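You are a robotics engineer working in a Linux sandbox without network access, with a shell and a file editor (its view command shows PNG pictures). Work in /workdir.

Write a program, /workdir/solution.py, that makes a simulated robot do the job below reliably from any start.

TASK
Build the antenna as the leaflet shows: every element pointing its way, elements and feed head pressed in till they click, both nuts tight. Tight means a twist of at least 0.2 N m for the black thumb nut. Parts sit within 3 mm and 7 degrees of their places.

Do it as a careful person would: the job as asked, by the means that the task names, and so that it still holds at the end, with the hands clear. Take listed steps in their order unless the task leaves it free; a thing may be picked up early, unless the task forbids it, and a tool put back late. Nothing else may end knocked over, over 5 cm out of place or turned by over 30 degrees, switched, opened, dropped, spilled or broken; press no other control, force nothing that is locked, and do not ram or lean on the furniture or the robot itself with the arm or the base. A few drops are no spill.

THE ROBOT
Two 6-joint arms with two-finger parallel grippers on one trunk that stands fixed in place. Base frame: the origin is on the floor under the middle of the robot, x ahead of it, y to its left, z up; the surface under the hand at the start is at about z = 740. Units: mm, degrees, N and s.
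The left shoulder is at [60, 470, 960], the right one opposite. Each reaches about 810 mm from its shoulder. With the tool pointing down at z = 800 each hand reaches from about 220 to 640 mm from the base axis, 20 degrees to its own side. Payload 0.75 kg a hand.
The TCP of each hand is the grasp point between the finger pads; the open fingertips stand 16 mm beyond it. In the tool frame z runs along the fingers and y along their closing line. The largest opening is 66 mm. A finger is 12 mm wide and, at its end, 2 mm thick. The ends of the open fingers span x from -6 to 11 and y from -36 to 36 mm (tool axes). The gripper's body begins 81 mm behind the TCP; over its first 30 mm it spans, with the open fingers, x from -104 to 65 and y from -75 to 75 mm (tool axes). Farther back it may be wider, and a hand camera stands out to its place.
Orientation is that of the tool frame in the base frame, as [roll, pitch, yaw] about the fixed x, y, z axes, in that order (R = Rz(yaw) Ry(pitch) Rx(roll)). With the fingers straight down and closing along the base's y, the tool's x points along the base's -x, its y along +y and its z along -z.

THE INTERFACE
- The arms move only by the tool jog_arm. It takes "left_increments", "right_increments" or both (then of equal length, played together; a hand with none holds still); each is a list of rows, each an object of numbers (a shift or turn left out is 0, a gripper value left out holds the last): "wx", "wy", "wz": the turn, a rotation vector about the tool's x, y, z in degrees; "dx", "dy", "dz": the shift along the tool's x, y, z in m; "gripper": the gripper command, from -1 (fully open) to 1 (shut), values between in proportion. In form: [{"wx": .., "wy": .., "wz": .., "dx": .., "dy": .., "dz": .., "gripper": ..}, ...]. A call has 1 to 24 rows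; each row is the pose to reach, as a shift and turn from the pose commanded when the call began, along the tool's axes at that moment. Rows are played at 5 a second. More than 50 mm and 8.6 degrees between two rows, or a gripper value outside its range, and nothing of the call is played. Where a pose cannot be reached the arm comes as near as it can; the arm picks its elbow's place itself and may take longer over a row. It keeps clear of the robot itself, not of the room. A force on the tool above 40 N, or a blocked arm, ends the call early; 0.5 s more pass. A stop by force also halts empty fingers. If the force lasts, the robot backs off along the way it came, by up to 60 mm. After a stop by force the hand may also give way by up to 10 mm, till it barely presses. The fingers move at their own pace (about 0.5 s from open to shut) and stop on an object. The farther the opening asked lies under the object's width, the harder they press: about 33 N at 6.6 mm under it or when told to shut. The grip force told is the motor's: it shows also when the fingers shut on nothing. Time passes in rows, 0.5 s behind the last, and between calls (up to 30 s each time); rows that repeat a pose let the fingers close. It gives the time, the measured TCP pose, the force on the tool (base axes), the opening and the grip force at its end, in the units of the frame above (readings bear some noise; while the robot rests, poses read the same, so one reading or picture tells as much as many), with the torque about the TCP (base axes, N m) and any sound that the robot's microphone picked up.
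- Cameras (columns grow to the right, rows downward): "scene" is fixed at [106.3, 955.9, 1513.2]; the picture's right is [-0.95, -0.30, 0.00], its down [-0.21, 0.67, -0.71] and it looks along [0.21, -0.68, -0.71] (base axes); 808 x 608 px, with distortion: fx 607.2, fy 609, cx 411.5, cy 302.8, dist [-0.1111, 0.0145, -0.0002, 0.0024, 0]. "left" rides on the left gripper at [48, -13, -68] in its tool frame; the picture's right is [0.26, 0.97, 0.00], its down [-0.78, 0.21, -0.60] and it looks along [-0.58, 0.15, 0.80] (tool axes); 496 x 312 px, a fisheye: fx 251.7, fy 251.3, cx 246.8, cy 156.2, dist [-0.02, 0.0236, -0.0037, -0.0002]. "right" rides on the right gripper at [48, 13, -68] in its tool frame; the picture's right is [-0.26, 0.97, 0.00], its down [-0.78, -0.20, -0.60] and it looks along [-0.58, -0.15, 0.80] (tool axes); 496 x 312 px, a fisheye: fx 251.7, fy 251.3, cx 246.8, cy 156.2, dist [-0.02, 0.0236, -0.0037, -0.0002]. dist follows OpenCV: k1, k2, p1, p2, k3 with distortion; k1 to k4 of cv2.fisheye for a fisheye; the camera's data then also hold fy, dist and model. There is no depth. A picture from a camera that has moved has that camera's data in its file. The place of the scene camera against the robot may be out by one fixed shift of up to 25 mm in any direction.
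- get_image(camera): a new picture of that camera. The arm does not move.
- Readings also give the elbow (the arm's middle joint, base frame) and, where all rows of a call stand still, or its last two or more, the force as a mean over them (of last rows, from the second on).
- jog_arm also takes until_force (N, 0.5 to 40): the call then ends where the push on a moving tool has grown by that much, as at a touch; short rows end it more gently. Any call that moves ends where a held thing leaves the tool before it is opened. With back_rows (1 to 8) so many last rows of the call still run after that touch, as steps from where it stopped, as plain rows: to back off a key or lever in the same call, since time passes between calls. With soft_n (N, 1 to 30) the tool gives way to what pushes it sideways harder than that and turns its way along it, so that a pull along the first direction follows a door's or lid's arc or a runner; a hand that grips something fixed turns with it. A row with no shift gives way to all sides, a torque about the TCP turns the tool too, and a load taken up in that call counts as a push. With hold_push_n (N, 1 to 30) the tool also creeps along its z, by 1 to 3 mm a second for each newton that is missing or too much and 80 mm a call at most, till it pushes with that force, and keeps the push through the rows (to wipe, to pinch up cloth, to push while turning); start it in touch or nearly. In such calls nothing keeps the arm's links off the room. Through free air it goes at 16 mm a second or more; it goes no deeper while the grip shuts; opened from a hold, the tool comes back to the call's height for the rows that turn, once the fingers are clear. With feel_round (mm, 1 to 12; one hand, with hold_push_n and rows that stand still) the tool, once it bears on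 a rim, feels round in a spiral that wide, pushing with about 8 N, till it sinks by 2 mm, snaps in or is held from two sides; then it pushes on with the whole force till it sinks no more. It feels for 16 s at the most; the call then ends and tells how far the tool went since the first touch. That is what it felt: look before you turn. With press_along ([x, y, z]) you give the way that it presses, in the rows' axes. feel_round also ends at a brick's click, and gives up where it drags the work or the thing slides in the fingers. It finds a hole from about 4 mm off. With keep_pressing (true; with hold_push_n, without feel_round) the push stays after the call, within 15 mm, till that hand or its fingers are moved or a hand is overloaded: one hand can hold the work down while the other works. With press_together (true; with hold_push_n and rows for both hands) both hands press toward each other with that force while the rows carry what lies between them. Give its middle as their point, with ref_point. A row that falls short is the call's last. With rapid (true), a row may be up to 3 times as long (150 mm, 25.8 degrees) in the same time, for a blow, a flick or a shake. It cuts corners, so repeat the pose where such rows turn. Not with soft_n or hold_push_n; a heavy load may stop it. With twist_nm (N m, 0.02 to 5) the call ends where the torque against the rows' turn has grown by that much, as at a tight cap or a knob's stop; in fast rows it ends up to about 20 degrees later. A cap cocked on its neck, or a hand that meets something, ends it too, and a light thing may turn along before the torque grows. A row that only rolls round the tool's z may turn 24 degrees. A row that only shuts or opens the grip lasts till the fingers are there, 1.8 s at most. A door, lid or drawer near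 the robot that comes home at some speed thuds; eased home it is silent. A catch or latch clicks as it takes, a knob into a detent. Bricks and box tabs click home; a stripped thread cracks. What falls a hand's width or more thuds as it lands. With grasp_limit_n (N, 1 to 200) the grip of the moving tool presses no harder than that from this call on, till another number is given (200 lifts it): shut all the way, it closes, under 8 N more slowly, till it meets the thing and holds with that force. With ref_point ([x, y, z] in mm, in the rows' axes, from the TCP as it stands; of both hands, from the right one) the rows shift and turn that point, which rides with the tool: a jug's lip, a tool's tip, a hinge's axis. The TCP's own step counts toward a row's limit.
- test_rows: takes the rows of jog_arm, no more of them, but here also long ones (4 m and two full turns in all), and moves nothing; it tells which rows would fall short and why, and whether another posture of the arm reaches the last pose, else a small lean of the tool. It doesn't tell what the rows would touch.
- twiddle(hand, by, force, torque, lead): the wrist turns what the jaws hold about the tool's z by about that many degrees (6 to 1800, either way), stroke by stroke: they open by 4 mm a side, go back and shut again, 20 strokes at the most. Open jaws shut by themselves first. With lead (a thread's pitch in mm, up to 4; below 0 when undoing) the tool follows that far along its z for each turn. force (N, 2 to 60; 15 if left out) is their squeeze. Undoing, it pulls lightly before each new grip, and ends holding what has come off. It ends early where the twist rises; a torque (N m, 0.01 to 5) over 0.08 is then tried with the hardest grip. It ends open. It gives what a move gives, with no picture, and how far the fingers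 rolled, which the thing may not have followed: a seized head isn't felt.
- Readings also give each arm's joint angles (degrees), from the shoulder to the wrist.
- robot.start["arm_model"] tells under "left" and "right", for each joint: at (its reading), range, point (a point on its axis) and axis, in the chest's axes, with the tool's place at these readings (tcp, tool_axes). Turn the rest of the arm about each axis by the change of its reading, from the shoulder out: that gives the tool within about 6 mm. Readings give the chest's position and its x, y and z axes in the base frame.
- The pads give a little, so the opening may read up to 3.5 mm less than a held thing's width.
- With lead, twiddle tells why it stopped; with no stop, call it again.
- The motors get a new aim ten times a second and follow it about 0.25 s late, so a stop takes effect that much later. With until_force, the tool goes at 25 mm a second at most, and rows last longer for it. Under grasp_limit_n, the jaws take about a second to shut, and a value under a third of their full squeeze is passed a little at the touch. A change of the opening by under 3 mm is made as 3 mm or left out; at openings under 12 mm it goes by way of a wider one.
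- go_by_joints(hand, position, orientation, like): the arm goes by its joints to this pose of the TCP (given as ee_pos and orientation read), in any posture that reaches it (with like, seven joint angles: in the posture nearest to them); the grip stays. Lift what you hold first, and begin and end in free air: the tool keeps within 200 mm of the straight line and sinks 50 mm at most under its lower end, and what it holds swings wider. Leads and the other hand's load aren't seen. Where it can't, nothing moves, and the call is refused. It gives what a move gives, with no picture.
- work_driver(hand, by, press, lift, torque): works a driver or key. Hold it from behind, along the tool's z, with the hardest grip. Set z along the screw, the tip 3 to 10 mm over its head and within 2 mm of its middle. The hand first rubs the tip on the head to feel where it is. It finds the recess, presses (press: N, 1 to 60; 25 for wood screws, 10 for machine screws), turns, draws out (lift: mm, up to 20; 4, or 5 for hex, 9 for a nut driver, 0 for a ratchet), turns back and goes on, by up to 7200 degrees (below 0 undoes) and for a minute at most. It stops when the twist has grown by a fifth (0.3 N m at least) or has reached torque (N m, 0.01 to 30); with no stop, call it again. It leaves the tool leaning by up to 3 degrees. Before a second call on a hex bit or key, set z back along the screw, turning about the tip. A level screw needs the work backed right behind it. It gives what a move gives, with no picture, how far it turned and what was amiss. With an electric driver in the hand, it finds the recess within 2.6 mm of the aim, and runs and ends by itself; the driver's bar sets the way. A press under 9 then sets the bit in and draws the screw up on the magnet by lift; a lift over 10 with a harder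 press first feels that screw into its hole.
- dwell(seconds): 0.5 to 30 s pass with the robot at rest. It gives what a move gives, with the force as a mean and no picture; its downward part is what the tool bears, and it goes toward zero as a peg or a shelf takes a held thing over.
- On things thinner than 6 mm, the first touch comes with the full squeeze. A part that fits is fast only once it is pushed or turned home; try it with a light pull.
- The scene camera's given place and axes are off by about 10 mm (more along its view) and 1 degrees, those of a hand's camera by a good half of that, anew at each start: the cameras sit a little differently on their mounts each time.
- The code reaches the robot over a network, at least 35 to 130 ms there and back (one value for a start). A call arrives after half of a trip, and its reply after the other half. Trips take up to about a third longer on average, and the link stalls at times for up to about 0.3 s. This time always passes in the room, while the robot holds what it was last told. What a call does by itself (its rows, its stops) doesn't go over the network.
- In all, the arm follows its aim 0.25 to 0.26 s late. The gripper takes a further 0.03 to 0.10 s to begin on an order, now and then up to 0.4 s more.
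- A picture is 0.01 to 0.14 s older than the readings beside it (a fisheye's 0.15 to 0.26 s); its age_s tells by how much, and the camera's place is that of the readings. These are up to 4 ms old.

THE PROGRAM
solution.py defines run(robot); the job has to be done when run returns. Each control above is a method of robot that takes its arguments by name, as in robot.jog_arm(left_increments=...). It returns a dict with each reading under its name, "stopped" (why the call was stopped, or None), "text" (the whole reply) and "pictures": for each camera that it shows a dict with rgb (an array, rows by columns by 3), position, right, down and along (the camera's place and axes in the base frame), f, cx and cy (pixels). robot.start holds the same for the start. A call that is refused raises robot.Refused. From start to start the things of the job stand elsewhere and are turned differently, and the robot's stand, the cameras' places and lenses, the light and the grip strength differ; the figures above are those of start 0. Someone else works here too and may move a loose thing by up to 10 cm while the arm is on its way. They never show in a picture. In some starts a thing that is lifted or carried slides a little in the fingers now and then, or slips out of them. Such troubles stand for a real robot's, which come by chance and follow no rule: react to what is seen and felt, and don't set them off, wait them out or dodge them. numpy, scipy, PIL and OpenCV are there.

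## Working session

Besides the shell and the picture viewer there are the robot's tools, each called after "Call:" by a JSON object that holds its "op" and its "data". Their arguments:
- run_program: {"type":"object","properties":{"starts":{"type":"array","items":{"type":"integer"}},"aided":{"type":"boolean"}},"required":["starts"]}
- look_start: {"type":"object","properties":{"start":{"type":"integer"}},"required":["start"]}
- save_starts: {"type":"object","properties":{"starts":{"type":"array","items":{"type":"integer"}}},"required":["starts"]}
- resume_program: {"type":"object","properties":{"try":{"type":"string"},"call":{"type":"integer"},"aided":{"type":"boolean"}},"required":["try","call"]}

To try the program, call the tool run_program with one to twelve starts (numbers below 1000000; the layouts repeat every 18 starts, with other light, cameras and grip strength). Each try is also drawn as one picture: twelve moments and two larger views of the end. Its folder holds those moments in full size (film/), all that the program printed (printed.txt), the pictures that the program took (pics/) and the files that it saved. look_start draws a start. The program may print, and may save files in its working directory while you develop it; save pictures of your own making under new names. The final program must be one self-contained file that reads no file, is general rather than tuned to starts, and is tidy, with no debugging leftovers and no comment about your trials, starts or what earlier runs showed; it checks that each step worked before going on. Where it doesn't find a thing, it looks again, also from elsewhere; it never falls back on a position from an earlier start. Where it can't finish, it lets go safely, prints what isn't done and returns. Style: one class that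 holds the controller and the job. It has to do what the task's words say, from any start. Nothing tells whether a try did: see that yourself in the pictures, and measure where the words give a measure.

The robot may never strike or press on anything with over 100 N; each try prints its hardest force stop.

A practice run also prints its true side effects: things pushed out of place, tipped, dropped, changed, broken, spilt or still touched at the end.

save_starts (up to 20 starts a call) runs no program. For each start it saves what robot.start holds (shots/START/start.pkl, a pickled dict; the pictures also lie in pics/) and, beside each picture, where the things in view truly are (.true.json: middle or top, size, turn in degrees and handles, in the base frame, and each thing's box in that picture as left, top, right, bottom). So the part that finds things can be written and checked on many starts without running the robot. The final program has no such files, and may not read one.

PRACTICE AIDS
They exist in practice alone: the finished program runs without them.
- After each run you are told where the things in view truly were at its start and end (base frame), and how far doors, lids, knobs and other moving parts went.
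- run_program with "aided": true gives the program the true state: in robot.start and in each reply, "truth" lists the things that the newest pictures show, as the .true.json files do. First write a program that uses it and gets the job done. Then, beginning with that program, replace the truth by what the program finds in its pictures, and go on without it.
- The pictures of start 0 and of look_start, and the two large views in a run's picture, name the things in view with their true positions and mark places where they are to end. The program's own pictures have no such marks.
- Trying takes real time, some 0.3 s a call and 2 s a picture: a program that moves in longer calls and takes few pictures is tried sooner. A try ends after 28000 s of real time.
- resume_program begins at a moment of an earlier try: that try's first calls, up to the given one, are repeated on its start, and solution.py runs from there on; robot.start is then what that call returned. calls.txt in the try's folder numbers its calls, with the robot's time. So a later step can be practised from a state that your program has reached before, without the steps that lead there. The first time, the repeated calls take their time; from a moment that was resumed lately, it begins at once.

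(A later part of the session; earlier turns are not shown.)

Call:
{"op": "run_program", "data": {"starts": [206,224,158,159,160,161,164,165,167,168]}}

```text
start 206: the program ran to its end; ended at 3641 s after 1842 calls; force stops 1, the hardest at 40 N; side effects: none; picture: runs/057_start206/film.png
truly, at the start (base frame, mm): upper boom middle [300.0, 120.0, 758.0], turned -90.0 degrees; red antenna element middle [431.0, 576.0, 747.0], turned -6.0 degrees; red antenna element middle [586.0, -125.0, 760.0], turned -90.0 degrees; orange antenna element middle [382.0, 127.0, 747.0], turned -88.0 degrees; orange antenna element middle [381.0, -311.0, 747.0], turned -95.0 degrees; yellow antenna element middle [385.0, 245.0, 747.0], turned -124.0 degrees; yellow antenna element middle [521.0, -310.0, 747.0], turned -46.0 degrees; green antenna element middle [570.0, 626.0, 747.0], turned 48.0 degrees; green antenna element middle [609.0, 144.0, 747.0], turned 46.0 degrees; blue antenna element middle [407.0, 436.0, 747.0], turned 57.0 degrees; blue antenna element middle [551.0, 19.0, 752.0], turned 44.0 degrees; purple antenna element middle [608.0, 250.0, 748.0], turned 133.0 degrees; purple antenna element middle [657.0, -263.0, 748.0], turned 52.0 degrees; brass spacer middle [344.0, 342.0, 750.0], turned -19.0 degrees; white spacer middle [446.0, 75.0, 750.0], turned 130.0 degrees; black thumb nut middle [638.0, -72.0, 748.0], turned -29.0 degrees
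truly, at the end (base frame, mm): upper boom middle [500.0, 140.0, 840.0], turned -90.0 degrees; red antenna element middle [571.0, 275.0, 812.0], turned -90.0 degrees; red antenna element middle [430.0, 275.0, 852.0], turned 90.0 degrees; orange antenna element middle [442.0, 218.0, 811.0], turned 90.0 degrees; orange antenna element middle [558.0, 218.0, 852.0], turned -90.0 degrees; yellow antenna element middle [548.0, 167.0, 812.0], turned -90.0 degrees; yellow antenna element middle [453.0, 167.0, 852.0], turned 90.0 degrees; green antenna element middle [539.0, 121.0, 852.0], turned -90.0 degrees; green antenna element middle [461.0, 121.0, 812.0], turned 90.0 degrees; blue antenna element middle [532.0, 79.0, 812.0], turned -90.0 degrees; blue antenna element middle [469.0, 79.0, 852.0], turned 90.0 degrees; purple antenna element middle [474.0, 39.0, 812.0], turned 90.0 degrees; purple antenna element middle [526.0, 38.0, 852.0], turned -91.0 degrees; brass spacer middle [500.0, 314.0, 820.0], turned -92.0 degrees; black thumb nut middle [500.0, 2.0, 858.0], turned 79.0 degrees; black thumb nut middle [500.0, 314.0, 858.0], turned -157.0 degrees

start 224: the program ran to its end; ended at 3038 s after 1591 calls; force stops 0; side effects: none; picture: runs/057_start224/film.png
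truly, at the start (base frame, mm): upper boom middle [300.0, 120.0, 758.0], turned -90.0 degrees; red antenna element middle [431.0, 576.0, 747.0], turned -6.0 degrees; red antenna element middle [586.0, -125.0, 760.0], turned -90.0 degrees; orange antenna element middle [382.0, 127.0, 747.0], turned -88.0 degrees; orange antenna element middle [381.0, -311.0, 747.0], turned -95.0 degrees; yellow antenna element middle [385.0, 245.0, 747.0], turned -124.0 degrees; yellow antenna element middle [521.0, -310.0, 747.0], turned -46.0 degrees; green antenna element middle [570.0, 626.0, 747.0], turned 48.0 degrees; green antenna element middle [609.0, 144.0, 747.0], turned 46.0 degrees; blue antenna element middle [407.0, 436.0, 747.0], turned 57.0 degrees; blue antenna element middle [551.0, 19.0, 752.0], turned 44.0 degrees; purple antenna element middle [608.0, 250.0, 748.0], turned 133.0 degrees; purple antenna element middle [657.0, -263.0, 748.0], turned 52.0 degrees; brass spacer middle [344.0, 342.0, 750.0], turned -19.0 degrees; white spacer middle [446.0, 75.0, 750.0], turned 130.0 degrees; black thumb nut middle [638.0, -72.0, 748.0], turned -29.0 degrees
truly, at the end (base frame, mm): upper boom middle [500.0, 140.0, 840.0], turned -90.0 degrees; red antenna element middle [570.0, 275.0, 812.0], turned -90.0 degrees; red antenna element middle [430.0, 275.0, 852.0], turned 90.0 degrees; orange antenna element middle [442.0, 218.0, 811.0], turned 90.0 degrees; orange antenna element middle [558.0, 218.0, 852.0], turned -90.0 degrees; yellow antenna element middle [547.0, 167.0, 812.0], turned -90.0 degrees; yellow antenna element middle [453.0, 167.0, 852.0], turned 90.0 degrees; green antenna element middle [539.0, 121.0, 852.0], turned -90.0 degrees; green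 antenna element middle [461.0, 121.0, 812.0], turned 90.0 degrees; blue antenna element middle [469.0, 79.0, 852.0], turned 90.0 degrees; blue antenna element middle [532.0, 79.0, 812.0], turned -90.0 degrees; purple antenna element middle [474.0, 39.0, 812.0], turned 90.0 degrees; purple antenna element middle [526.0, 39.0, 852.0], turned -90.0 degrees; brass spacer middle [501.0, 314.0, 820.0], turned -23.0 degrees; white spacer middle [500.0, 2.0, 820.0], turned -80.0 degrees; black thumb nut middle [500.0, 2.0, 858.0], turned 1.0 degrees

start 158: the program ran to its end; ended at 2702 s after 1367 calls; force stops 0; side effects: none; picture: runs/057_start158/film.png
truly, at the start (base frame, mm): upper boom middle [228.0, 311.0, 758.0], turned -90.0 degrees; red antenna element middle [552.0, 791.0, 747.0], turned 124.0 degrees; red antenna element middle [536.0, 25.0, 760.0], turned -90.0 degrees; orange antenna element middle [584.0, 561.0, 747.0], turned -58.0 degrees; orange antenna element middle [338.0, -182.0, 747.0], turned -168.0 degrees; yellow antenna element middle [436.0, 774.0, 747.0], turned 64.0 degrees; yellow antenna element middle [682.0, -77.0, 747.0], turned 39.0 degrees; green antenna element middle [576.0, 452.0, 747.0], turned 173.0 degrees; green antenna element middle [571.0, 119.0, 747.0], turned 68.0 degrees; blue antenna element middle [403.0, 384.0, 747.0], turned 83.0 degrees; blue antenna element middle [327.0, 232.0, 747.0], turned 73.0 degrees; purple antenna element middle [555.0, 363.0, 748.0], turned -156.0 degrees; purple antenna element middle [360.0, 67.0, 748.0], turned -96.0 degrees; brass spacer middle [349.0, 303.0, 750.0], turned -48.0 degrees; white spacer middle [296.0, 409.0, 750.0], turned -94.0 degrees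; black thumb nut middle [588.0, -116.0, 748.0], turned -86.0 degrees
truly, at the end (base frame, mm): upper boom middle [450.0, 290.0, 840.0], turned -90.0 degrees; red antenna element middle [520.0, 425.0, 812.0], turned -90.0 degrees; red antenna element middle [380.0, 425.0, 851.0], turned 90.0 degrees; orange antenna element middle [508.0, 368.0, 852.0], turned -90.0 degrees; orange antenna element middle [392.0, 368.0, 812.0], turned 90.0 degrees; yellow antenna element middle [403.0, 316.0, 852.0], turned 91.0 degrees; yellow antenna element middle [498.0, 317.0, 812.0], turned -90.0 degrees; green antenna element middle [489.0, 272.0, 852.0], turned -89.0 degrees; green antenna element middle [411.0, 271.0, 812.0], turned 91.0 degrees; blue antenna element middle [481.0, 230.0, 812.0], turned -89.0 degrees; blue antenna element middle [419.0, 229.0, 852.0], turned 91.0 degrees; purple antenna element middle [425.0, 189.0, 812.0], turned 90.0 degrees; purple antenna element middle [476.0, 189.0, 852.0], turned -90.0 degrees; brass spacer middle [450.0, 464.0, 820.0], turned -54.0 degrees; black thumb nut middle [450.0, 152.0, 858.0], turned -86.0 degrees; black thumb nut middle [450.0, 464.0, 858.0], turned 130.0 degrees

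start 159: the program ran to its end; ended at 2570 s after 1308 calls; force stops 0; side effects: none; picture: runs/057_start159/film.png
truly, at the start (base frame, mm): upper boom middle [233.0, 114.0, 758.0], turned 96.0 degrees; red antenna element middle [598.0, 562.0, 747.0], turned 35.0 degrees; red antenna element middle [573.0, -298.0, 747.0], turned -61.0 degrees; orange antenna element middle [318.0, 476.0, 747.0], turned -86.0 degrees; orange antenna element middle [548.0, 88.0, 747.0], turned -146.0 degrees; yellow antenna element middle [375.0, 278.0, 747.0], turned -124.0 degrees; yellow antenna element middle [304.0, -388.0, 747.0], turned -7.0 degrees; green antenna element middle [582.0, 325.0, 747.0], turned -118.0 degrees; green antenna element middle [333.0, -225.0, 747.0], turned -70.0 degrees; blue antenna element middle [420.0, 581.0, 747.0], turned 50.0 degrees; blue antenna element middle [552.0, -56.0, 747.0], turned -49.0 degrees; purple antenna element middle [297.0, 255.0, 748.0], turned 92.0 degrees; purple antenna element middle [665.0, -213.0, 748.0], turned -171.0 degrees; brass spacer middle [527.0, 177.0, 750.0], turned -102.0 degrees; white spacer middle [335.0, 107.0, 750.0], turned -12.0 degrees; black thumb nut middle [328.0, 158.0, 748.0], turned 78.0 degrees
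truly, at the end (base frame, mm): upper boom middle [450.0, 90.0, 840.0], turned -90.0 degrees; red antenna element middle [521.0, 225.0, 812.0], turned -90.0 degrees; red antenna element middle [380.0, 224.0, 852.0], turned 91.0 degrees; orange antenna element middle [508.0, 168.0, 852.0], turned -90.0 degrees; orange antenna element middle [392.0, 168.0, 812.0], turned 90.0 degrees; yellow antenna element middle [498.0, 117.0, 812.0], turned -90.0 degrees; yellow antenna element middle [403.0, 117.0, 852.0], turned 90.0 degrees; green antenna element middle [489.0, 71.0, 852.0], turned -91.0 degrees; green antenna element middle [411.0, 71.0, 812.0], turned 90.0 degrees; blue antenna element middle [482.0, 29.0, 812.0], turned -90.0 degrees; blue antenna element middle [419.0, 29.0, 852.0], turned 90.0 degrees; purple antenna element middle [425.0, -11.0, 812.0], turned 91.0 degrees; purple antenna element middle [476.0, -11.0, 852.0], turned -90.0 degrees; brass spacer middle [451.0, 264.0, 820.0], turned -107.0 degrees; white spacer middle [450.0, -48.0, 820.0], turned -88.0 degrees; black thumb nut middle [450.0, 264.0, 858.0], turned -92.0 degrees

start 160: the program ran to its end; ended at 2707 s after 1382 calls; force stops 0; side effects: none; picture: runs/057_start160/film.png
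truly, at the start (base frame, mm): upper boom middle [257.0, 276.0, 750.0], turned -86.0 degrees; red antenna element middle [722.0, 641.0, 747.0], turned 17.0 degrees; red antenna element middle [366.0, 279.0, 749.0], turned 150.0 degrees; orange antenna element middle [439.0, 470.0, 747.0], turned -122.0 degrees; orange antenna element middle [626.0, 284.0, 747.0], turned -83.0 degrees; yellow antenna element middle [630.0, 481.0, 747.0], turned 92.0 degrees; yellow antenna element middle [607.0, 9.0, 747.0], turned 49.0 degrees; green antenna element middle [408.0, 774.0, 747.0], turned 75.0 degrees; green antenna element middle [411.0, -70.0, 747.0], turned 84.0 degrees; blue antenna element middle [591.0, 769.0, 747.0], turned -133.0 degrees; blue antenna element middle [440.0, 55.0, 747.0], turned 30.0 degrees; purple antenna element middle [331.0, 718.0, 748.0], turned 113.0 degrees; purple antenna element middle [345.0, -168.0, 748.0], turned 10.0 degrees; brass spacer middle [556.0, 473.0, 750.0], turned -48.0 degrees; white spacer middle [324.0, 403.0, 758.0], turned -12.0 degrees; black thumb nut middle [624.0, 170.0, 748.0], turned -135.0 degrees
truly, at the end (base frame, mm): upper boom middle [500.0, 290.0, 840.0], turned -90.0 degrees; red antenna element middle [429.0, 425.0, 852.0], turned 90.0 degrees; red antenna element middle [571.0, 425.0, 812.0], turned -90.0 degrees; orange antenna element middle [442.0, 368.0, 812.0], turned 90.0 degrees; orange antenna element middle [558.0, 369.0, 852.0], turned -89.0 degrees; yellow antenna element middle [547.0, 317.0, 812.0], turned -90.0 degrees; yellow antenna element middle [452.0, 317.0, 852.0], turned 90.0 degrees; green antenna element middle [461.0, 271.0, 812.0], turned 90.0 degrees; green antenna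 element middle [539.0, 272.0, 852.0], turned -90.0 degrees; blue antenna element middle [468.0, 229.0, 852.0], turned 90.0 degrees; blue antenna element middle [532.0, 229.0, 812.0], turned -90.0 degrees; purple antenna element middle [475.0, 189.0, 812.0], turned 89.0 degrees; purple antenna element middle [525.0, 189.0, 852.0], turned -90.0 degrees; brass spacer middle [500.0, 464.0, 820.0], turned 157.0 degrees; white spacer middle [500.0, 152.0, 820.0], turned -16.0 degrees; black thumb nut middle [500.0, 464.0, 858.0], turned 174.0 degrees

start 161: the program ran to its end; ended at 2743 s after 1363 calls; force stops 0; side effects: none; picture: runs/057_start161/film.png
truly, at the start (base frame, mm): upper boom middle [269.0, 302.0, 756.0], turned 98.0 degrees; red antenna element middle [413.0, 821.0, 747.0], turned 165.0 degrees; red antenna element middle [601.0, 278.0, 747.0], turned 70.0 degrees; orange antenna element middle [720.0, 711.0, 747.0], turned -6.0 degrees; orange antenna element middle [626.0, 135.0, 747.0], turned -137.0 degrees; yellow antenna element middle [404.0, 538.0, 747.0], turned 162.0 degrees; yellow antenna element middle [515.0, -140.0, 747.0], turned -129.0 degrees; green antenna element middle [436.0, 725.0, 762.0], turned 90.0 degrees; green antenna element middle [381.0, 94.0, 747.0], turned -167.0 degrees; blue antenna element middle [576.0, 597.0, 747.0], turned -115.0 degrees; blue antenna element middle [468.0, 155.0, 747.0], turned 76.0 degrees; purple antenna element middle [410.0, 387.0, 748.0], turned 3.0 degrees; purple antenna element middle [403.0, -97.0, 748.0], turned -39.0 degrees; brass spacer middle [634.0, 524.0, 750.0], turned -153.0 degrees; white spacer middle [301.0, 555.0, 750.0], turned 142.0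 degrees; black thumb nut middle [454.0, 311.0, 749.0], turned 78.0 degrees
truly, at the end (base frame, mm): upper boom middle [500.0, 340.0, 840.0], turned -90.0 degrees; red antenna element middle [429.0, 475.0, 852.0], turned 90.0 degrees; red antenna element middle [571.0, 475.0, 811.0], turned -90.0 degrees; orange antenna element middle [558.0, 419.0, 852.0], turned -89.0 degrees; orange antenna element middle [442.0, 417.0, 812.0], turned 91.0 degrees; yellow antenna element middle [547.0, 368.0, 812.0], turned -88.0 degrees; yellow antenna element middle [452.0, 368.0, 852.0], turned 90.0 degrees; green antenna element middle [461.0, 321.0, 812.0], turned 90.0 degrees; green antenna element middle [539.0, 321.0, 852.0], turned -90.0 degrees; blue antenna element middle [468.0, 279.0, 852.0], turned 90.0 degrees; blue antenna element middle [532.0, 279.0, 812.0], turned -90.0 degrees; purple antenna element middle [474.0, 239.0, 812.0], turned 90.0 degrees; purple antenna element middle [526.0, 239.0, 852.0], turned -90.0 degrees; brass spacer middle [500.0, 514.0, 820.0], turned 12.0 degrees; white spacer middle [500.0, 202.0, 820.0], turned 138.0 degrees; black thumb nut middle [500.0, 202.0, 858.0], turned -119.0 degrees

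start 164: the program ran to its end; ended at 2586 s after 1289 calls; force stops 0; side effects: none; picture: runs/057_start164/film.png
truly, at the start (base frame, mm): upper boom middle [426.0, 198.0, 758.0], turned 177.0 degrees; red antenna element middle [668.0, 585.0, 747.0], turned 72.0 degrees; red antenna element middle [311.0, -206.0, 747.0], turned -179.0 degrees; orange antenna element middle [397.0, 458.0, 761.0], turned 90.0 degrees; orange antenna element middle [331.0, -19.0, 761.0], turned 83.0 degrees; yellow antenna element middle [472.0, 348.0, 752.0], turned 86.0 degrees; yellow antenna element middle [569.0, 76.0, 747.0], turned -155.0 degrees; green antenna element middle [389.0, 684.0, 747.0], turned 67.0 degrees; green antenna element middle [328.0, -303.0, 747.0], turned -12.0 degrees; blue antenna element middle [594.0, 281.0, 747.0], turned -99.0 degrees; blue antenna element middle [580.0, -35.0, 747.0], turned -128.0 degrees; purple antenna element middle [602.0, 408.0, 748.0], turned -56.0 degrees; purple antenna element middle [648.0, -148.0, 748.0], turned -24.0 degrees; brass spacer middle [384.0, 513.0, 750.0], turned 78.0 degrees; white spacer middle [283.0, 338.0, 750.0], turned -104.0 degrees; black thumb nut middle [576.0, -236.0, 748.0], turned 167.0 degrees
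truly, at the end (base frame, mm): upper boom middle [450.0, 190.0, 840.0], turned -90.0 degrees; red antenna element middle [521.0, 325.0, 812.0], turned -90.0 degrees; red antenna element middle [380.0, 326.0, 852.0], turned 89.0 degrees; orange antenna element middle [392.0, 268.0, 812.0], turned 90.0 degrees; yellow antenna element middle [403.0, 217.0, 852.0], turned 90.0 degrees; yellow antenna element middle [497.0, 217.0, 812.0], turned -90.0 degrees; green antenna element middle [411.0, 171.0, 812.0], turned 90.0 degrees; green antenna element middle [489.0, 170.0, 852.0], turned -91.0 degrees; blue antenna element middle [482.0, 129.0, 812.0], turned -90.0 degrees; blue antenna element middle [419.0, 129.0, 852.0], turned 90.0 degrees; purple antenna element middle [476.0, 89.0, 852.0], turned -90.0 degrees; brass spacer middle [450.0, 364.0, 820.0], turned 86.0 degrees; black thumb nut middle [450.0, 52.0, 858.0], turned -108.0 degrees; black thumb nut middle [450.0, 364.0, 858.0], turned -62.0 degrees; feed head middle [450.0, 13.0, 856.0], turned 179.0 degrees; spacer board middle [255.0, 500.0, 750.0], turned -90.0 degrees

start 165: the program ran to its end; ended at 2593 s after 1334 calls; force stops 0; side effects: none; picture: runs/057_start165/film.png
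truly, at the start (base frame, mm): upper boom middle [296.0, 211.0, 750.0], turned 90.0 degrees; red antenna element middle [511.0, 422.0, 747.0], turned -18.0 degrees; red antenna element middle [585.0, -113.0, 747.0], turned -13.0 degrees; orange antenna element middle [388.0, 221.0, 751.0], turned 108.0 degrees; orange antenna element middle [318.0, -284.0, 747.0], turned -78.0 degrees; yellow antenna element middle [575.0, 238.0, 747.0], turned -55.0 degrees; yellow antenna element middle [547.0, 29.0, 747.0], turned 156.0 degrees; green antenna element middle [282.0, 645.0, 747.0], turned 171.0 degrees; green antenna element middle [637.0, -243.0, 747.0], turned 168.0 degrees; blue antenna element middle [567.0, 576.0, 747.0], turned -100.0 degrees; blue antenna element middle [269.0, -24.0, 753.0], turned 103.0 degrees; purple antenna element middle [333.0, 468.0, 761.0], turned -119.0 degrees; purple antenna element middle [336.0, -151.0, 748.0], turned -163.0 degrees; brass spacer middle [327.0, 229.0, 750.0], turned -158.0 degrees; white spacer middle [643.0, 504.0, 750.0], turned 16.0 degrees; black thumb nut middle [227.0, 32.0, 748.0], turned -136.0 degrees
truly, at the end (base frame, mm): upper boom middle [450.0, 190.0, 840.0], turned -90.0 degrees; red antenna element middle [520.0, 325.0, 812.0], turned -90.0 degrees; red antenna element middle [379.0, 325.0, 852.0], turned 90.0 degrees; orange antenna element middle [392.0, 267.0, 812.0], turned 91.0 degrees; orange antenna element middle [508.0, 269.0, 852.0], turned -90.0 degrees; yellow antenna element middle [498.0, 217.0, 812.0], turned -90.0 degrees; yellow antenna element middle [402.0, 217.0, 852.0], turned 90.0 degrees; green antenna element middle [411.0, 171.0, 812.0], turned 90.0 degrees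; green antenna element middle [489.0, 171.0, 852.0], turned -90.0 degrees; blue antenna element middle [418.0, 129.0, 852.0], turned 90.0 degrees; blue antenna element middle [482.0, 129.0, 812.0], turned -90.0 degrees; purple antenna element middle [475.0, 90.0, 852.0], turned -90.0 degrees; purple antenna element middle [425.0, 89.0, 812.0], turned 90.0 degrees; brass spacer middle [450.0, 364.0, 820.0], turned -161.0 degrees; white spacer middle [450.0, 52.0, 820.0], turned -73.0 degrees; black thumb nut middle [450.0, 364.0, 858.0], turned 132.0 degrees
/workdir/dev/main.py:2232: UserWarning: Gimbal lock detected. Setting third angle to zero since it is not possible to uniquely determine all angles.
  self.relocate(thing, lambda: self.foresee(step), HOPELESS if self.holder(thing) else self.foresee(step) - 2)

start 167: the program ran to its end; ended at 1793 s after 984 calls; force stops 0; side effects: none; picture: runs/057_start167/film.png
truly, at the start (base frame, mm): upper boom middle [230.0, 169.0, 758.0], turned -84.0 degrees; red antenna element middle [601.0, 573.0, 747.0], turned 120.0 degrees; red antenna element middle [570.0, -71.0, 747.0], turned 21.0 degrees; orange antenna element middle [570.0, 448.0, 747.0], turned -4.0 degrees; orange antenna element middle [367.0, -75.0, 761.0], turned 90.0 degrees; yellow antenna element middle [559.0, 366.0, 747.0], turned -160.0 degrees; yellow antenna element middle [452.0, -1.0, 747.0], turned 160.0 degrees; green antenna element middle [325.0, 499.0, 747.0], turned -84.0 degrees; green antenna element middle [497.0, -275.0, 747.0], turned -71.0 degrees; blue antenna element middle [366.0, 184.0, 747.0], turned 17.0 degrees; blue antenna element middle [393.0, -296.0, 747.0], turned -122.0 degrees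; purple antenna element middle [320.0, 373.0, 748.0], turned -4.0 degrees; purple antenna element middle [644.0, -202.0, 748.0], turned -13.0 degrees; brass spacer middle [377.0, 536.0, 750.0], turned 89.0 degrees; white spacer middle [291.0, 247.0, 750.0], turned -79.0 degrees; black thumb nut middle [202.0, -134.0, 748.0], turned -94.0 degrees
truly, at the end (base frame, mm): upper boom middle [450.0, 190.0, 840.0], turned -90.0 degrees; red antenna element middle [520.0, 325.0, 812.0], turned -90.0 degrees; red antenna element middle [570.0, -71.0, 747.0], turned 21.0 degrees; orange antenna element middle [570.0, 448.0, 747.0], turned -4.0 degrees; orange antenna element middle [392.0, 268.0, 812.0], turned 90.0 degrees; yellow antenna element middle [370.0, 616.0, 753.0], turned 113.0 degrees; yellow antenna element middle [498.0, 217.0, 812.0], turned -90.0 degrees; green antenna element middle [411.0, 171.0, 812.0], turned 90.0 degrees; green antenna element middle [497.0, -275.0, 747.0], turned -71.0 degrees; blue antenna element middle [481.0, 129.0, 812.0], turned -91.0 degrees; blue antenna element middle [393.0, -296.0, 747.0], turned -122.0 degrees; purple antenna element middle [424.0, 89.0, 812.0], turned 90.0 degrees; purple antenna element middle [644.0, -202.0, 748.0], turned -13.0 degrees; white spacer middle [450.0, 52.0, 820.0], turned 12.0 degrees; black thumb nut middle [202.0, -134.0, 748.0], turned -94.0 degrees; black thumb nut middle [324.0, -239.0, 756.0], turned -93.0 degrees

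start 168: the program ran to its end; ended at 3032 s after 1507 calls; force stops 0; side effects: none; picture: runs/057_start168/film.png
truly, at the start (base frame, mm): upper boom middle [239.0, 223.0, 758.0], turned -86.0 degrees; red antenna element middle [363.0, 594.0, 747.0], turned 86.0 degrees; red antenna element middle [622.0, -69.0, 760.0], turned -90.0 degrees; orange antenna element middle [397.0, 205.0, 747.0], turned 92.0 degrees; orange antenna element middle [581.0, 185.0, 747.0], turned -59.0 degrees; yellow antenna element middle [562.0, 372.0, 747.0], turned 40.0 degrees; yellow antenna element middle [341.0, -144.0, 751.0], turned -78.0 degrees; green antenna element middle [335.0, 233.0, 747.0], turned -111.0 degrees; green antenna element middle [407.0, 81.0, 752.0], turned 133.0 degrees; blue antenna element middle [593.0, 492.0, 747.0], turned -95.0 degrees; blue antenna element middle [482.0, 101.0, 752.0], turned 0.0 degrees; purple antenna element middle [276.0, 620.0, 748.0], turned 97.0 degrees; purple antenna element middle [590.0, 30.0, 748.0], turned -113.0 degrees; brass spacer middle [324.0, 381.0, 750.0], turned 89.0 degrees; white spacer middle [306.0, 446.0, 750.0], turned 37.0 degrees; black thumb nut middle [423.0, -97.0, 748.0], turned -23.0 degrees
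truly, at the end (base frame, mm): upper boom middle [450.0, 190.0, 840.0], turned -90.0 degrees; red antenna element middle [520.0, 326.0, 812.0], turned -89.0 degrees; red antenna element middle [379.0, 325.0, 852.0], turned 90.0 degrees; orange antenna element middle [392.0, 268.0, 812.0], turned 90.0 degrees; orange antenna element middle [508.0, 268.0, 851.0], turned -90.0 degrees; yellow antenna element middle [498.0, 217.0, 812.0], turned -90.0 degrees; yellow antenna element middle [402.0, 217.0, 852.0], turned 91.0 degrees; green antenna element middle [489.0, 172.0, 852.0], turned -89.0 degrees; green antenna element middle [411.0, 171.0, 812.0], turned 90.0 degrees; blue antenna element middle [418.0, 129.0, 852.0], turned 90.0 degrees; blue antenna element middle [482.0, 129.0, 812.0], turned -90.0 degrees; purple antenna element middle [475.0, 89.0, 852.0], turned -90.0 degrees; purple antenna element middle [424.0, 89.0, 812.0], turned 90.0 degrees; white spacer middle [450.0, 52.0, 820.0], turned 65.0 degrees; black thumb nut middle [450.0, 52.0, 858.0], turned 73.0 degrees; feed head middle [450.0, 13.0, 857.0], turned 180.0 degrees
```

```bash
cd /workdir; cp cache/solution_051.py solution.py; for d in runs/057_start*; do echo "== $d"; grep -n -E "!!|robot's body|thud" $d/notes.txt | grep -v "held thing left" | cut -c1-150 | head -14; done
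```

```text
== runs/057_start158
373:!! The antenna is built.
== runs/057_start159
30:!! the red element did not go into its hole
116:!! the blue element slipped out of the left hand
363:!! The antenna is built.
== runs/057_start160
370:!! The antenna is built.
== runs/057_start161
362:!! The antenna is built.
== runs/057_start164
50:!! the orange element slipped out of the left hand
298:!! the green element slipped out of the right hand
371:!! The antenna is built.
== runs/057_start165
379:!! The antenna is built.
== runs/057_start167
169:   #659 jog_arm left hand out of reach, approached as far as the arm can: row 7 (row 7: the arm would meet the robot's body; short by 3.0 mm and 1
181:!! the upper boom slipped out of the left hand
183:!! the upper boom is not to be found
184:!! there is no upper boom at hand
186:!! the upper boom is not to be found
187:!! there is no upper boom at hand
189:!! the upper boom is not to be found
190:!! there is no upper boom at hand
192:!! the upper boom is not to be found
193:!! there is no upper boom at hand
195:!! the upper boom is not to be found
196:!! there is no upper boom at hand
198:!! the upper boom is not to be found
199:!! there is no upper boom at hand
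== runs/057_start168
405:!! The antenna is built.
== runs/057_start206
385:   #1472 jog_arm left hand out of reach, approached as far as the arm can: row 4 (row 4: the arm would meet the robot's body; short by 4.0 mm and 
386:   #1474 jog_arm left hand out of reach, approached as far as the arm can: row 1 (row 1: the arm would meet the robot's body; short by 4.0 mm and 
387:   #1475 jog_arm left hand out of reach, approached as far as the arm can: row 1 (row 1: the arm would meet the robot's body; short by 4.0 mm and 
391:!! the left hand missed the white feed head
395:   #1487 jog_arm left hand out of reach, approached as far as the arm can: row 3 (row 3: the arm would meet the robot's body; short by 6.0 mm and 
396:   #1488 jog_arm left hand out of reach, approached as far as the arm can: row 1 (row 1: the arm would meet the robot's body; short by 7.0 mm and 
397:   #1489 jog_arm left hand out of reach, approached as far as the arm can: row 1 (row 1: the arm would meet the robot's body; short by 8.0 mm and 
398:   #1490 jog_arm left hand out of reach, approached as far as the arm can: row 1 (row 1: the arm would meet the robot's body; short by 8.0 mm and 
402:!! the left hand missed the white feed head
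420:!! the white feed head did not snap in
426:!! the right arm was stopped: it fell short
430:!! the white feed head slipped out of the right hand
438:!! the white feed head cannot be brought to its place
446:!! the white feed head cannot be brought to its place
== runs/057_start224
140:!! the blue element did not go into its hole
402:!! The antenna is built.
```

```bash
cd /workdir; sed -n '160,183p' runs/057_start167/notes.txt | grep -v tracej | cut -c1-250; echo ====; sed -n '382,440p' runs/057_start206/notes.txt | grep -v -E "tracej|site" | cut -c1-230; tail -3 runs/057_start206/notes.txt | cut -c1-200; ls runs/057_start167/film
```

```text
  v100 load own [-0.0, 0.0, 0.0, 0.0, -0.0, 0.0] sc 0.90/60 
   site [0.0, -0.4, 0.0, 0.0, 0.0, 0.1] sc 0.74/40
   #649 jog_arm hold_p=9 feel_r=3 the left went: [0.2, 0.5, -40.6] | stopped in row 5 (left hand): sank
   feel [-0.4, -0.0, 59.7, -0.1, 0.1, 89.8] -> [0.3, -0.4, -0.0, -0.8, 0.9, 90.0] False 18.9
  v101 inspect [0.1, -0.4, 0.1, 0.1, 0.1, 0.0] sc 0.89/22
== ck 654 step 7 white spacer t=1266 real=1245 cpu=128 view=101
 #654 route many upper boom16 4.7 l w20 p[0.0, -174.0, -13.0] z[0.0, 0.0, -1.0] y[1.0, 0.0, 0.0] 
  v102 confirm True [0.1, 0.5, 0.6, 0.1, 0.0, -0.0] head 7.9 flat 0.86/290 free 0.86 last 0.86/289
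   #659 jog_arm left hand out of reach, approached as far as the arm can: row 7 (row 7: the arm would meet the robot's body; short by 3.0 mm and 1.0 degrees)
  v103 confirm True [-0.1, -0.2, -0.4, -0.1, 0.0, 0.0] head 8.1 flat 0.85/623 free 0.84 last 0.87/333
  #667 grip left 19.5 moved [-0.5, 0.3, -0.5, 0.0, -0.1, -0.1]
 #668 route many upper boom16 0.0 l w20 p[-0.0, -173.1, -13.3] z[-0.0, 0.0, -1.0] y[1.0, 0.0, 0.0] 
  v104 load own [-0.5, 0.1, -1.0, 0.1, -0.1, 0.2] sc 0.73/488 
   site [0.0, 0.0, 0.0, 0.0, 0.0, 0.0] sc 0.00/0
  v105 load own [0.1, -0.0, -0.1, -0.0, 0.1, -0.0] sc 0.73/490 
   site [0.0, 0.0, 0.0, 0.0, 0.0, 0.0] sc 0.00/0
   #684 jog_arm hold_p=9 feel_r=3 the left went: [3.7, 1.5, -9.0] | stopped in row 5 (left hand): sank
   feel [0.0, -0.2, 40.7, -0.1, -0.1, 0.1] -> [2.8, 0.6, 21.9, -0.5, -0.9, 1.4] False 19.5
   #685 jog_arm stopped in row 6 (left hand): the held thing left the tool
!! the left arm was stopped: stopped in row 6 (left hand): the held thing left the tool; the commanded pose is now the measured one
!! the upper boom slipped out of the left hand
  search many upper boom16 ...
!! the upper boom is not to be found
====
 #1464 route white feed head19 19.2 l w8 p[0.0, 2.9, -19.2] z[0.0, 0.97, 0.26] y[-1.0, 0.0, 0.0] r w22 p[2.0, 0.0, -3.5] z[0.5, 0.0, -0.87] y[0.0, -1.0, 0.0] 
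  v161 confirm True [-0.8, -0.7, -0.7, 1.5, 1.7, -3.7] head -0.4 flat 0.68/51 free 0.78 last 0.78/53
  v162 confirm True [0.7, 1.5, 1.6, 5.9, -1.7, 6.2] head -0.3 flat 0.72/119 free 0.69 last 0.75/67
   #1472 jog_arm left hand out of reach, approached as far as the arm can: row 4 (row 4: the arm would meet the robot's body; short by 4.0 mm and 0.0 degrees)
   #1474 jog_arm left hand out of reach, approached as far as the arm can: row 1 (row 1: the arm would meet the robot's body; short by 4.0 mm and 0.0 degrees)
   #1475 jog_arm left hand out of reach, approached as far as the arm can: row 1 (row 1: the arm would meet the robot's body; short by 4.0 mm and 0.0 degrees)
   settle False 4 [-4.2  4.6  6.6] [-0.0, 0.6, 0.5]
     trace [-45.  15. 139. -36.  19.  81.] [-1.2, 1.8, 3.1] [-1.0, 1.6, 3.1] [-0.8, 1.4, 3.2] [-0.7, 1.3, 3.2] [-4.2, 4.6, 6.6]
!! the left hand missed the white feed head
 #1478 route white feed head19 24.4 l w8 p[0.0, 2.6, -18.5] z[0.0, 0.87, 0.5] y[1.0, -0.0, 0.0] r w22 p[0.0, 2.0, -3.5] z[0.0, 0.5, -0.87] y[-1.0, 0.0, 0.0] 
  v163 confirm True [-0.5, -0.2, -0.5, -0.0, -1.0, -0.0] head -0.1 flat 0.74/53 free 0.84 last 0.75/53
  v164 confirm True [0.4, -0.7, -0.4, -6.6, 0.7, -0.8] head -0.3 flat 0.69/128 free 0.81 last 0.84/74
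   #1487 jog_arm left hand out of reach, approached as far as the arm can: row 3 (row 3: the arm would meet the robot's body; short by 6.0 mm and 0.0 degrees)
   #1488 jog_arm left hand out of reach, approached as far as the arm can: row 1 (row 1: the arm would meet the robot's body; short by 7.0 mm and 1.0 degrees)
   #1489 jog_arm left hand out of reach, approached as far as the arm can: row 1 (row 1: the arm would meet the robot's body; short by 8.0 mm and 1.0 degrees)
   #1490 jog_arm left hand out of reach, approached as far as the arm can: row 1 (row 1: the arm would meet the robot's body; short by 8.0 mm and 1.0 degrees)
   settle False 4 [ 3.1 12.3 21.3] [-1.0, -0.9, 0.8]
     trace [-36.  12. 144. -66.  22. -63.] [0.4, 3.9, 7.1] [0.7, 3.6, 7.1] [0.7, 3.6, 7.1] [0.8, 3.6, 7.1] [3.1, 12.3, 21.3]
!! the left hand missed the white feed head
 #1493 route white feed head19 21.4 l w8 p[0.0, 3.0, -20.0] z[0.0, 1.0, -0.0] y[1.0, -0.0, 0.0] r w22 p[-0.0, -2.0, -3.5] z[-0.0, -0.5, -0.87] y[-1.0, 0.0, 0.0] 
  v165 confirm True [0.3, 0.6, 0.5, 6.6, 0.8, 0.9] head 0.0 flat 0.71/60 free 0.77 last 0.71/60
  v166 confirm True [0.3, -0.9, 0.2, 4.8, -1.1, -1.3] head 0.1 flat 0.58/143 free 0.67 last 0.65/86
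  #1502 grip left 7.0 moved [1.4, -0.4, 0.0, 0.1, 0.3, -0.1]
 #1503 route white feed head19 10.9 l w8 p[0.0, 3.2, -20.8] z[0.0, 1.0, -0.0] y[1.0, -0.0, 0.0] r w22 p[-2.0, 0.0, -3.5] z[-0.5, 0.0, -0.87] y[0.0, -1.0, -0.0] 
  v167 load other [-0.3, 0.5, -0.2, -2.8, -0.1, -0.1] sc 0.48/73 
  #1510 grip right 21.1 moved [-1.0, 0.2, 0.2, -0.1, -0.1, -0.0]
 #1514 route white feed head19 2.0 r w22 p[-2.2, -0.0, -3.4] z[-0.5, -0.0, -0.87] y[0.0, -1.0, -0.0] 
  v168 load own [-0.0, -0.2, -0.1, -0.6, -0.0, -0.2] sc 0.57/89 
  v169 load own [0.2, 0.2, 0.1, 0.4, -0.3, 0.2] sc 0.58/89 
   #1526 jog_arm hold_p=12 feel_r=3 the right went: [-1.8, -4.7, -8.2] | stopped in row 5 (right hand): sank
   feel [0.3, 0.4, 19.9, -0.3, 0.2, -90.2] -> [0.1, -2.5, 6.6, 1.8, 1.5, -90.1] False 21.1
   press held calls 2 [-0.1 -0.3 -0.8] no [5,4,13][13,10,24]
   #1538 jog_arm until_=38 stopped in row 3 (right hand): the force on the tool passed its limit at 40 N (the readings are from after the stop)
   press thumb calls 4 [-0.4  1.1  3.8] no [-5,-4,12][1,1,19][12,9,32][-2,-1,-2]
!! the white feed head did not snap in
 #1541 route white feed head19 5.0 r w22 p[-2.0, 0.0, -3.5] z[-0.5, 0.0, -0.87] y[0.0, 1.0, 0.0] 
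  v170 confirm True [1.0, 0.5, -0.1, -0.0, -0.0, 0.4] head 96.1 flat 0.92/48 free 0.92 last 0.92/48
  v171 confirm True [0.9, -1.2, 4.1, 0.0, 0.0, 0.2] head 100.2 flat 0.87/118 free 0.89 last 0.86/70
  #1551 grip right 21.1 moved [0.2, 0.4, 0.1, -0.0, -0.0, 0.4]
  v171 unplug tilt [0. 0.]
!! the right arm was stopped: it fell short
   #1554 jog_arm stopped in row 6 (right hand): the held thing left the tool
!! the right arm was stopped: stopped in row 6 (right hand): the held thing left the tool; the commanded pose is now the measured one
 #1554 route white feed head19 1.9 r w22 p[-1.9, 0.0, -3.2] z[-0.5, 0.0, -0.87] y[0.0, 1.0, 0.0] 
!! the white feed head slipped out of the right hand
  search white feed head19 ...
  search white feed head19 [476.6, 120.4, 761.8, -150.1, -0.9, -123.5]
 #1561 route white feed head19 38.9 l w8 p[-2.9, 0.0, -19.2] z[-0.97, 0.0, 0.26] y[0.0, 1.0, 0.0] r w22 p[-0.0, -2.0, -3.5] z[-0.0, -0.5, -0.87] y[-1.0, 0.0, 0.0] ASKEW
  v174 confirm False [1.8, -2.8, -3.3, -40.2, 167.6, -49.9] head 0.6 flat 0.38/47 free 0.49 last 0.49/48
 #1566 route white feed head19 70.0 
  relocate white feed head19 [476.2, 118.6, 766.1, 4.2, -5.5, 31.4]
  relocated False [476.2, 118.6, 766.1, 4.2, -5.5, 31.4]
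!! the white feed head cannot be brought to its place
  search white feed head19 ...
  search white feed head19 [474.2, 170.8, 765.4, 180.0, -0.0, -122.4]
  relocated False [478.7, 124.9, 753.6, 91.8, 11.5, 176.3]
!! the white feed head cannot be brought to its place
!! Not done: white feed head
00_0s.png
01_42s.png
02_96s.png
03_140s.png
04_254s.png
05_408s.png
06_632s.png
07_866s.png
08_1073s.png
09_1263s.png
10_1553s.png
11_1793s.png
```

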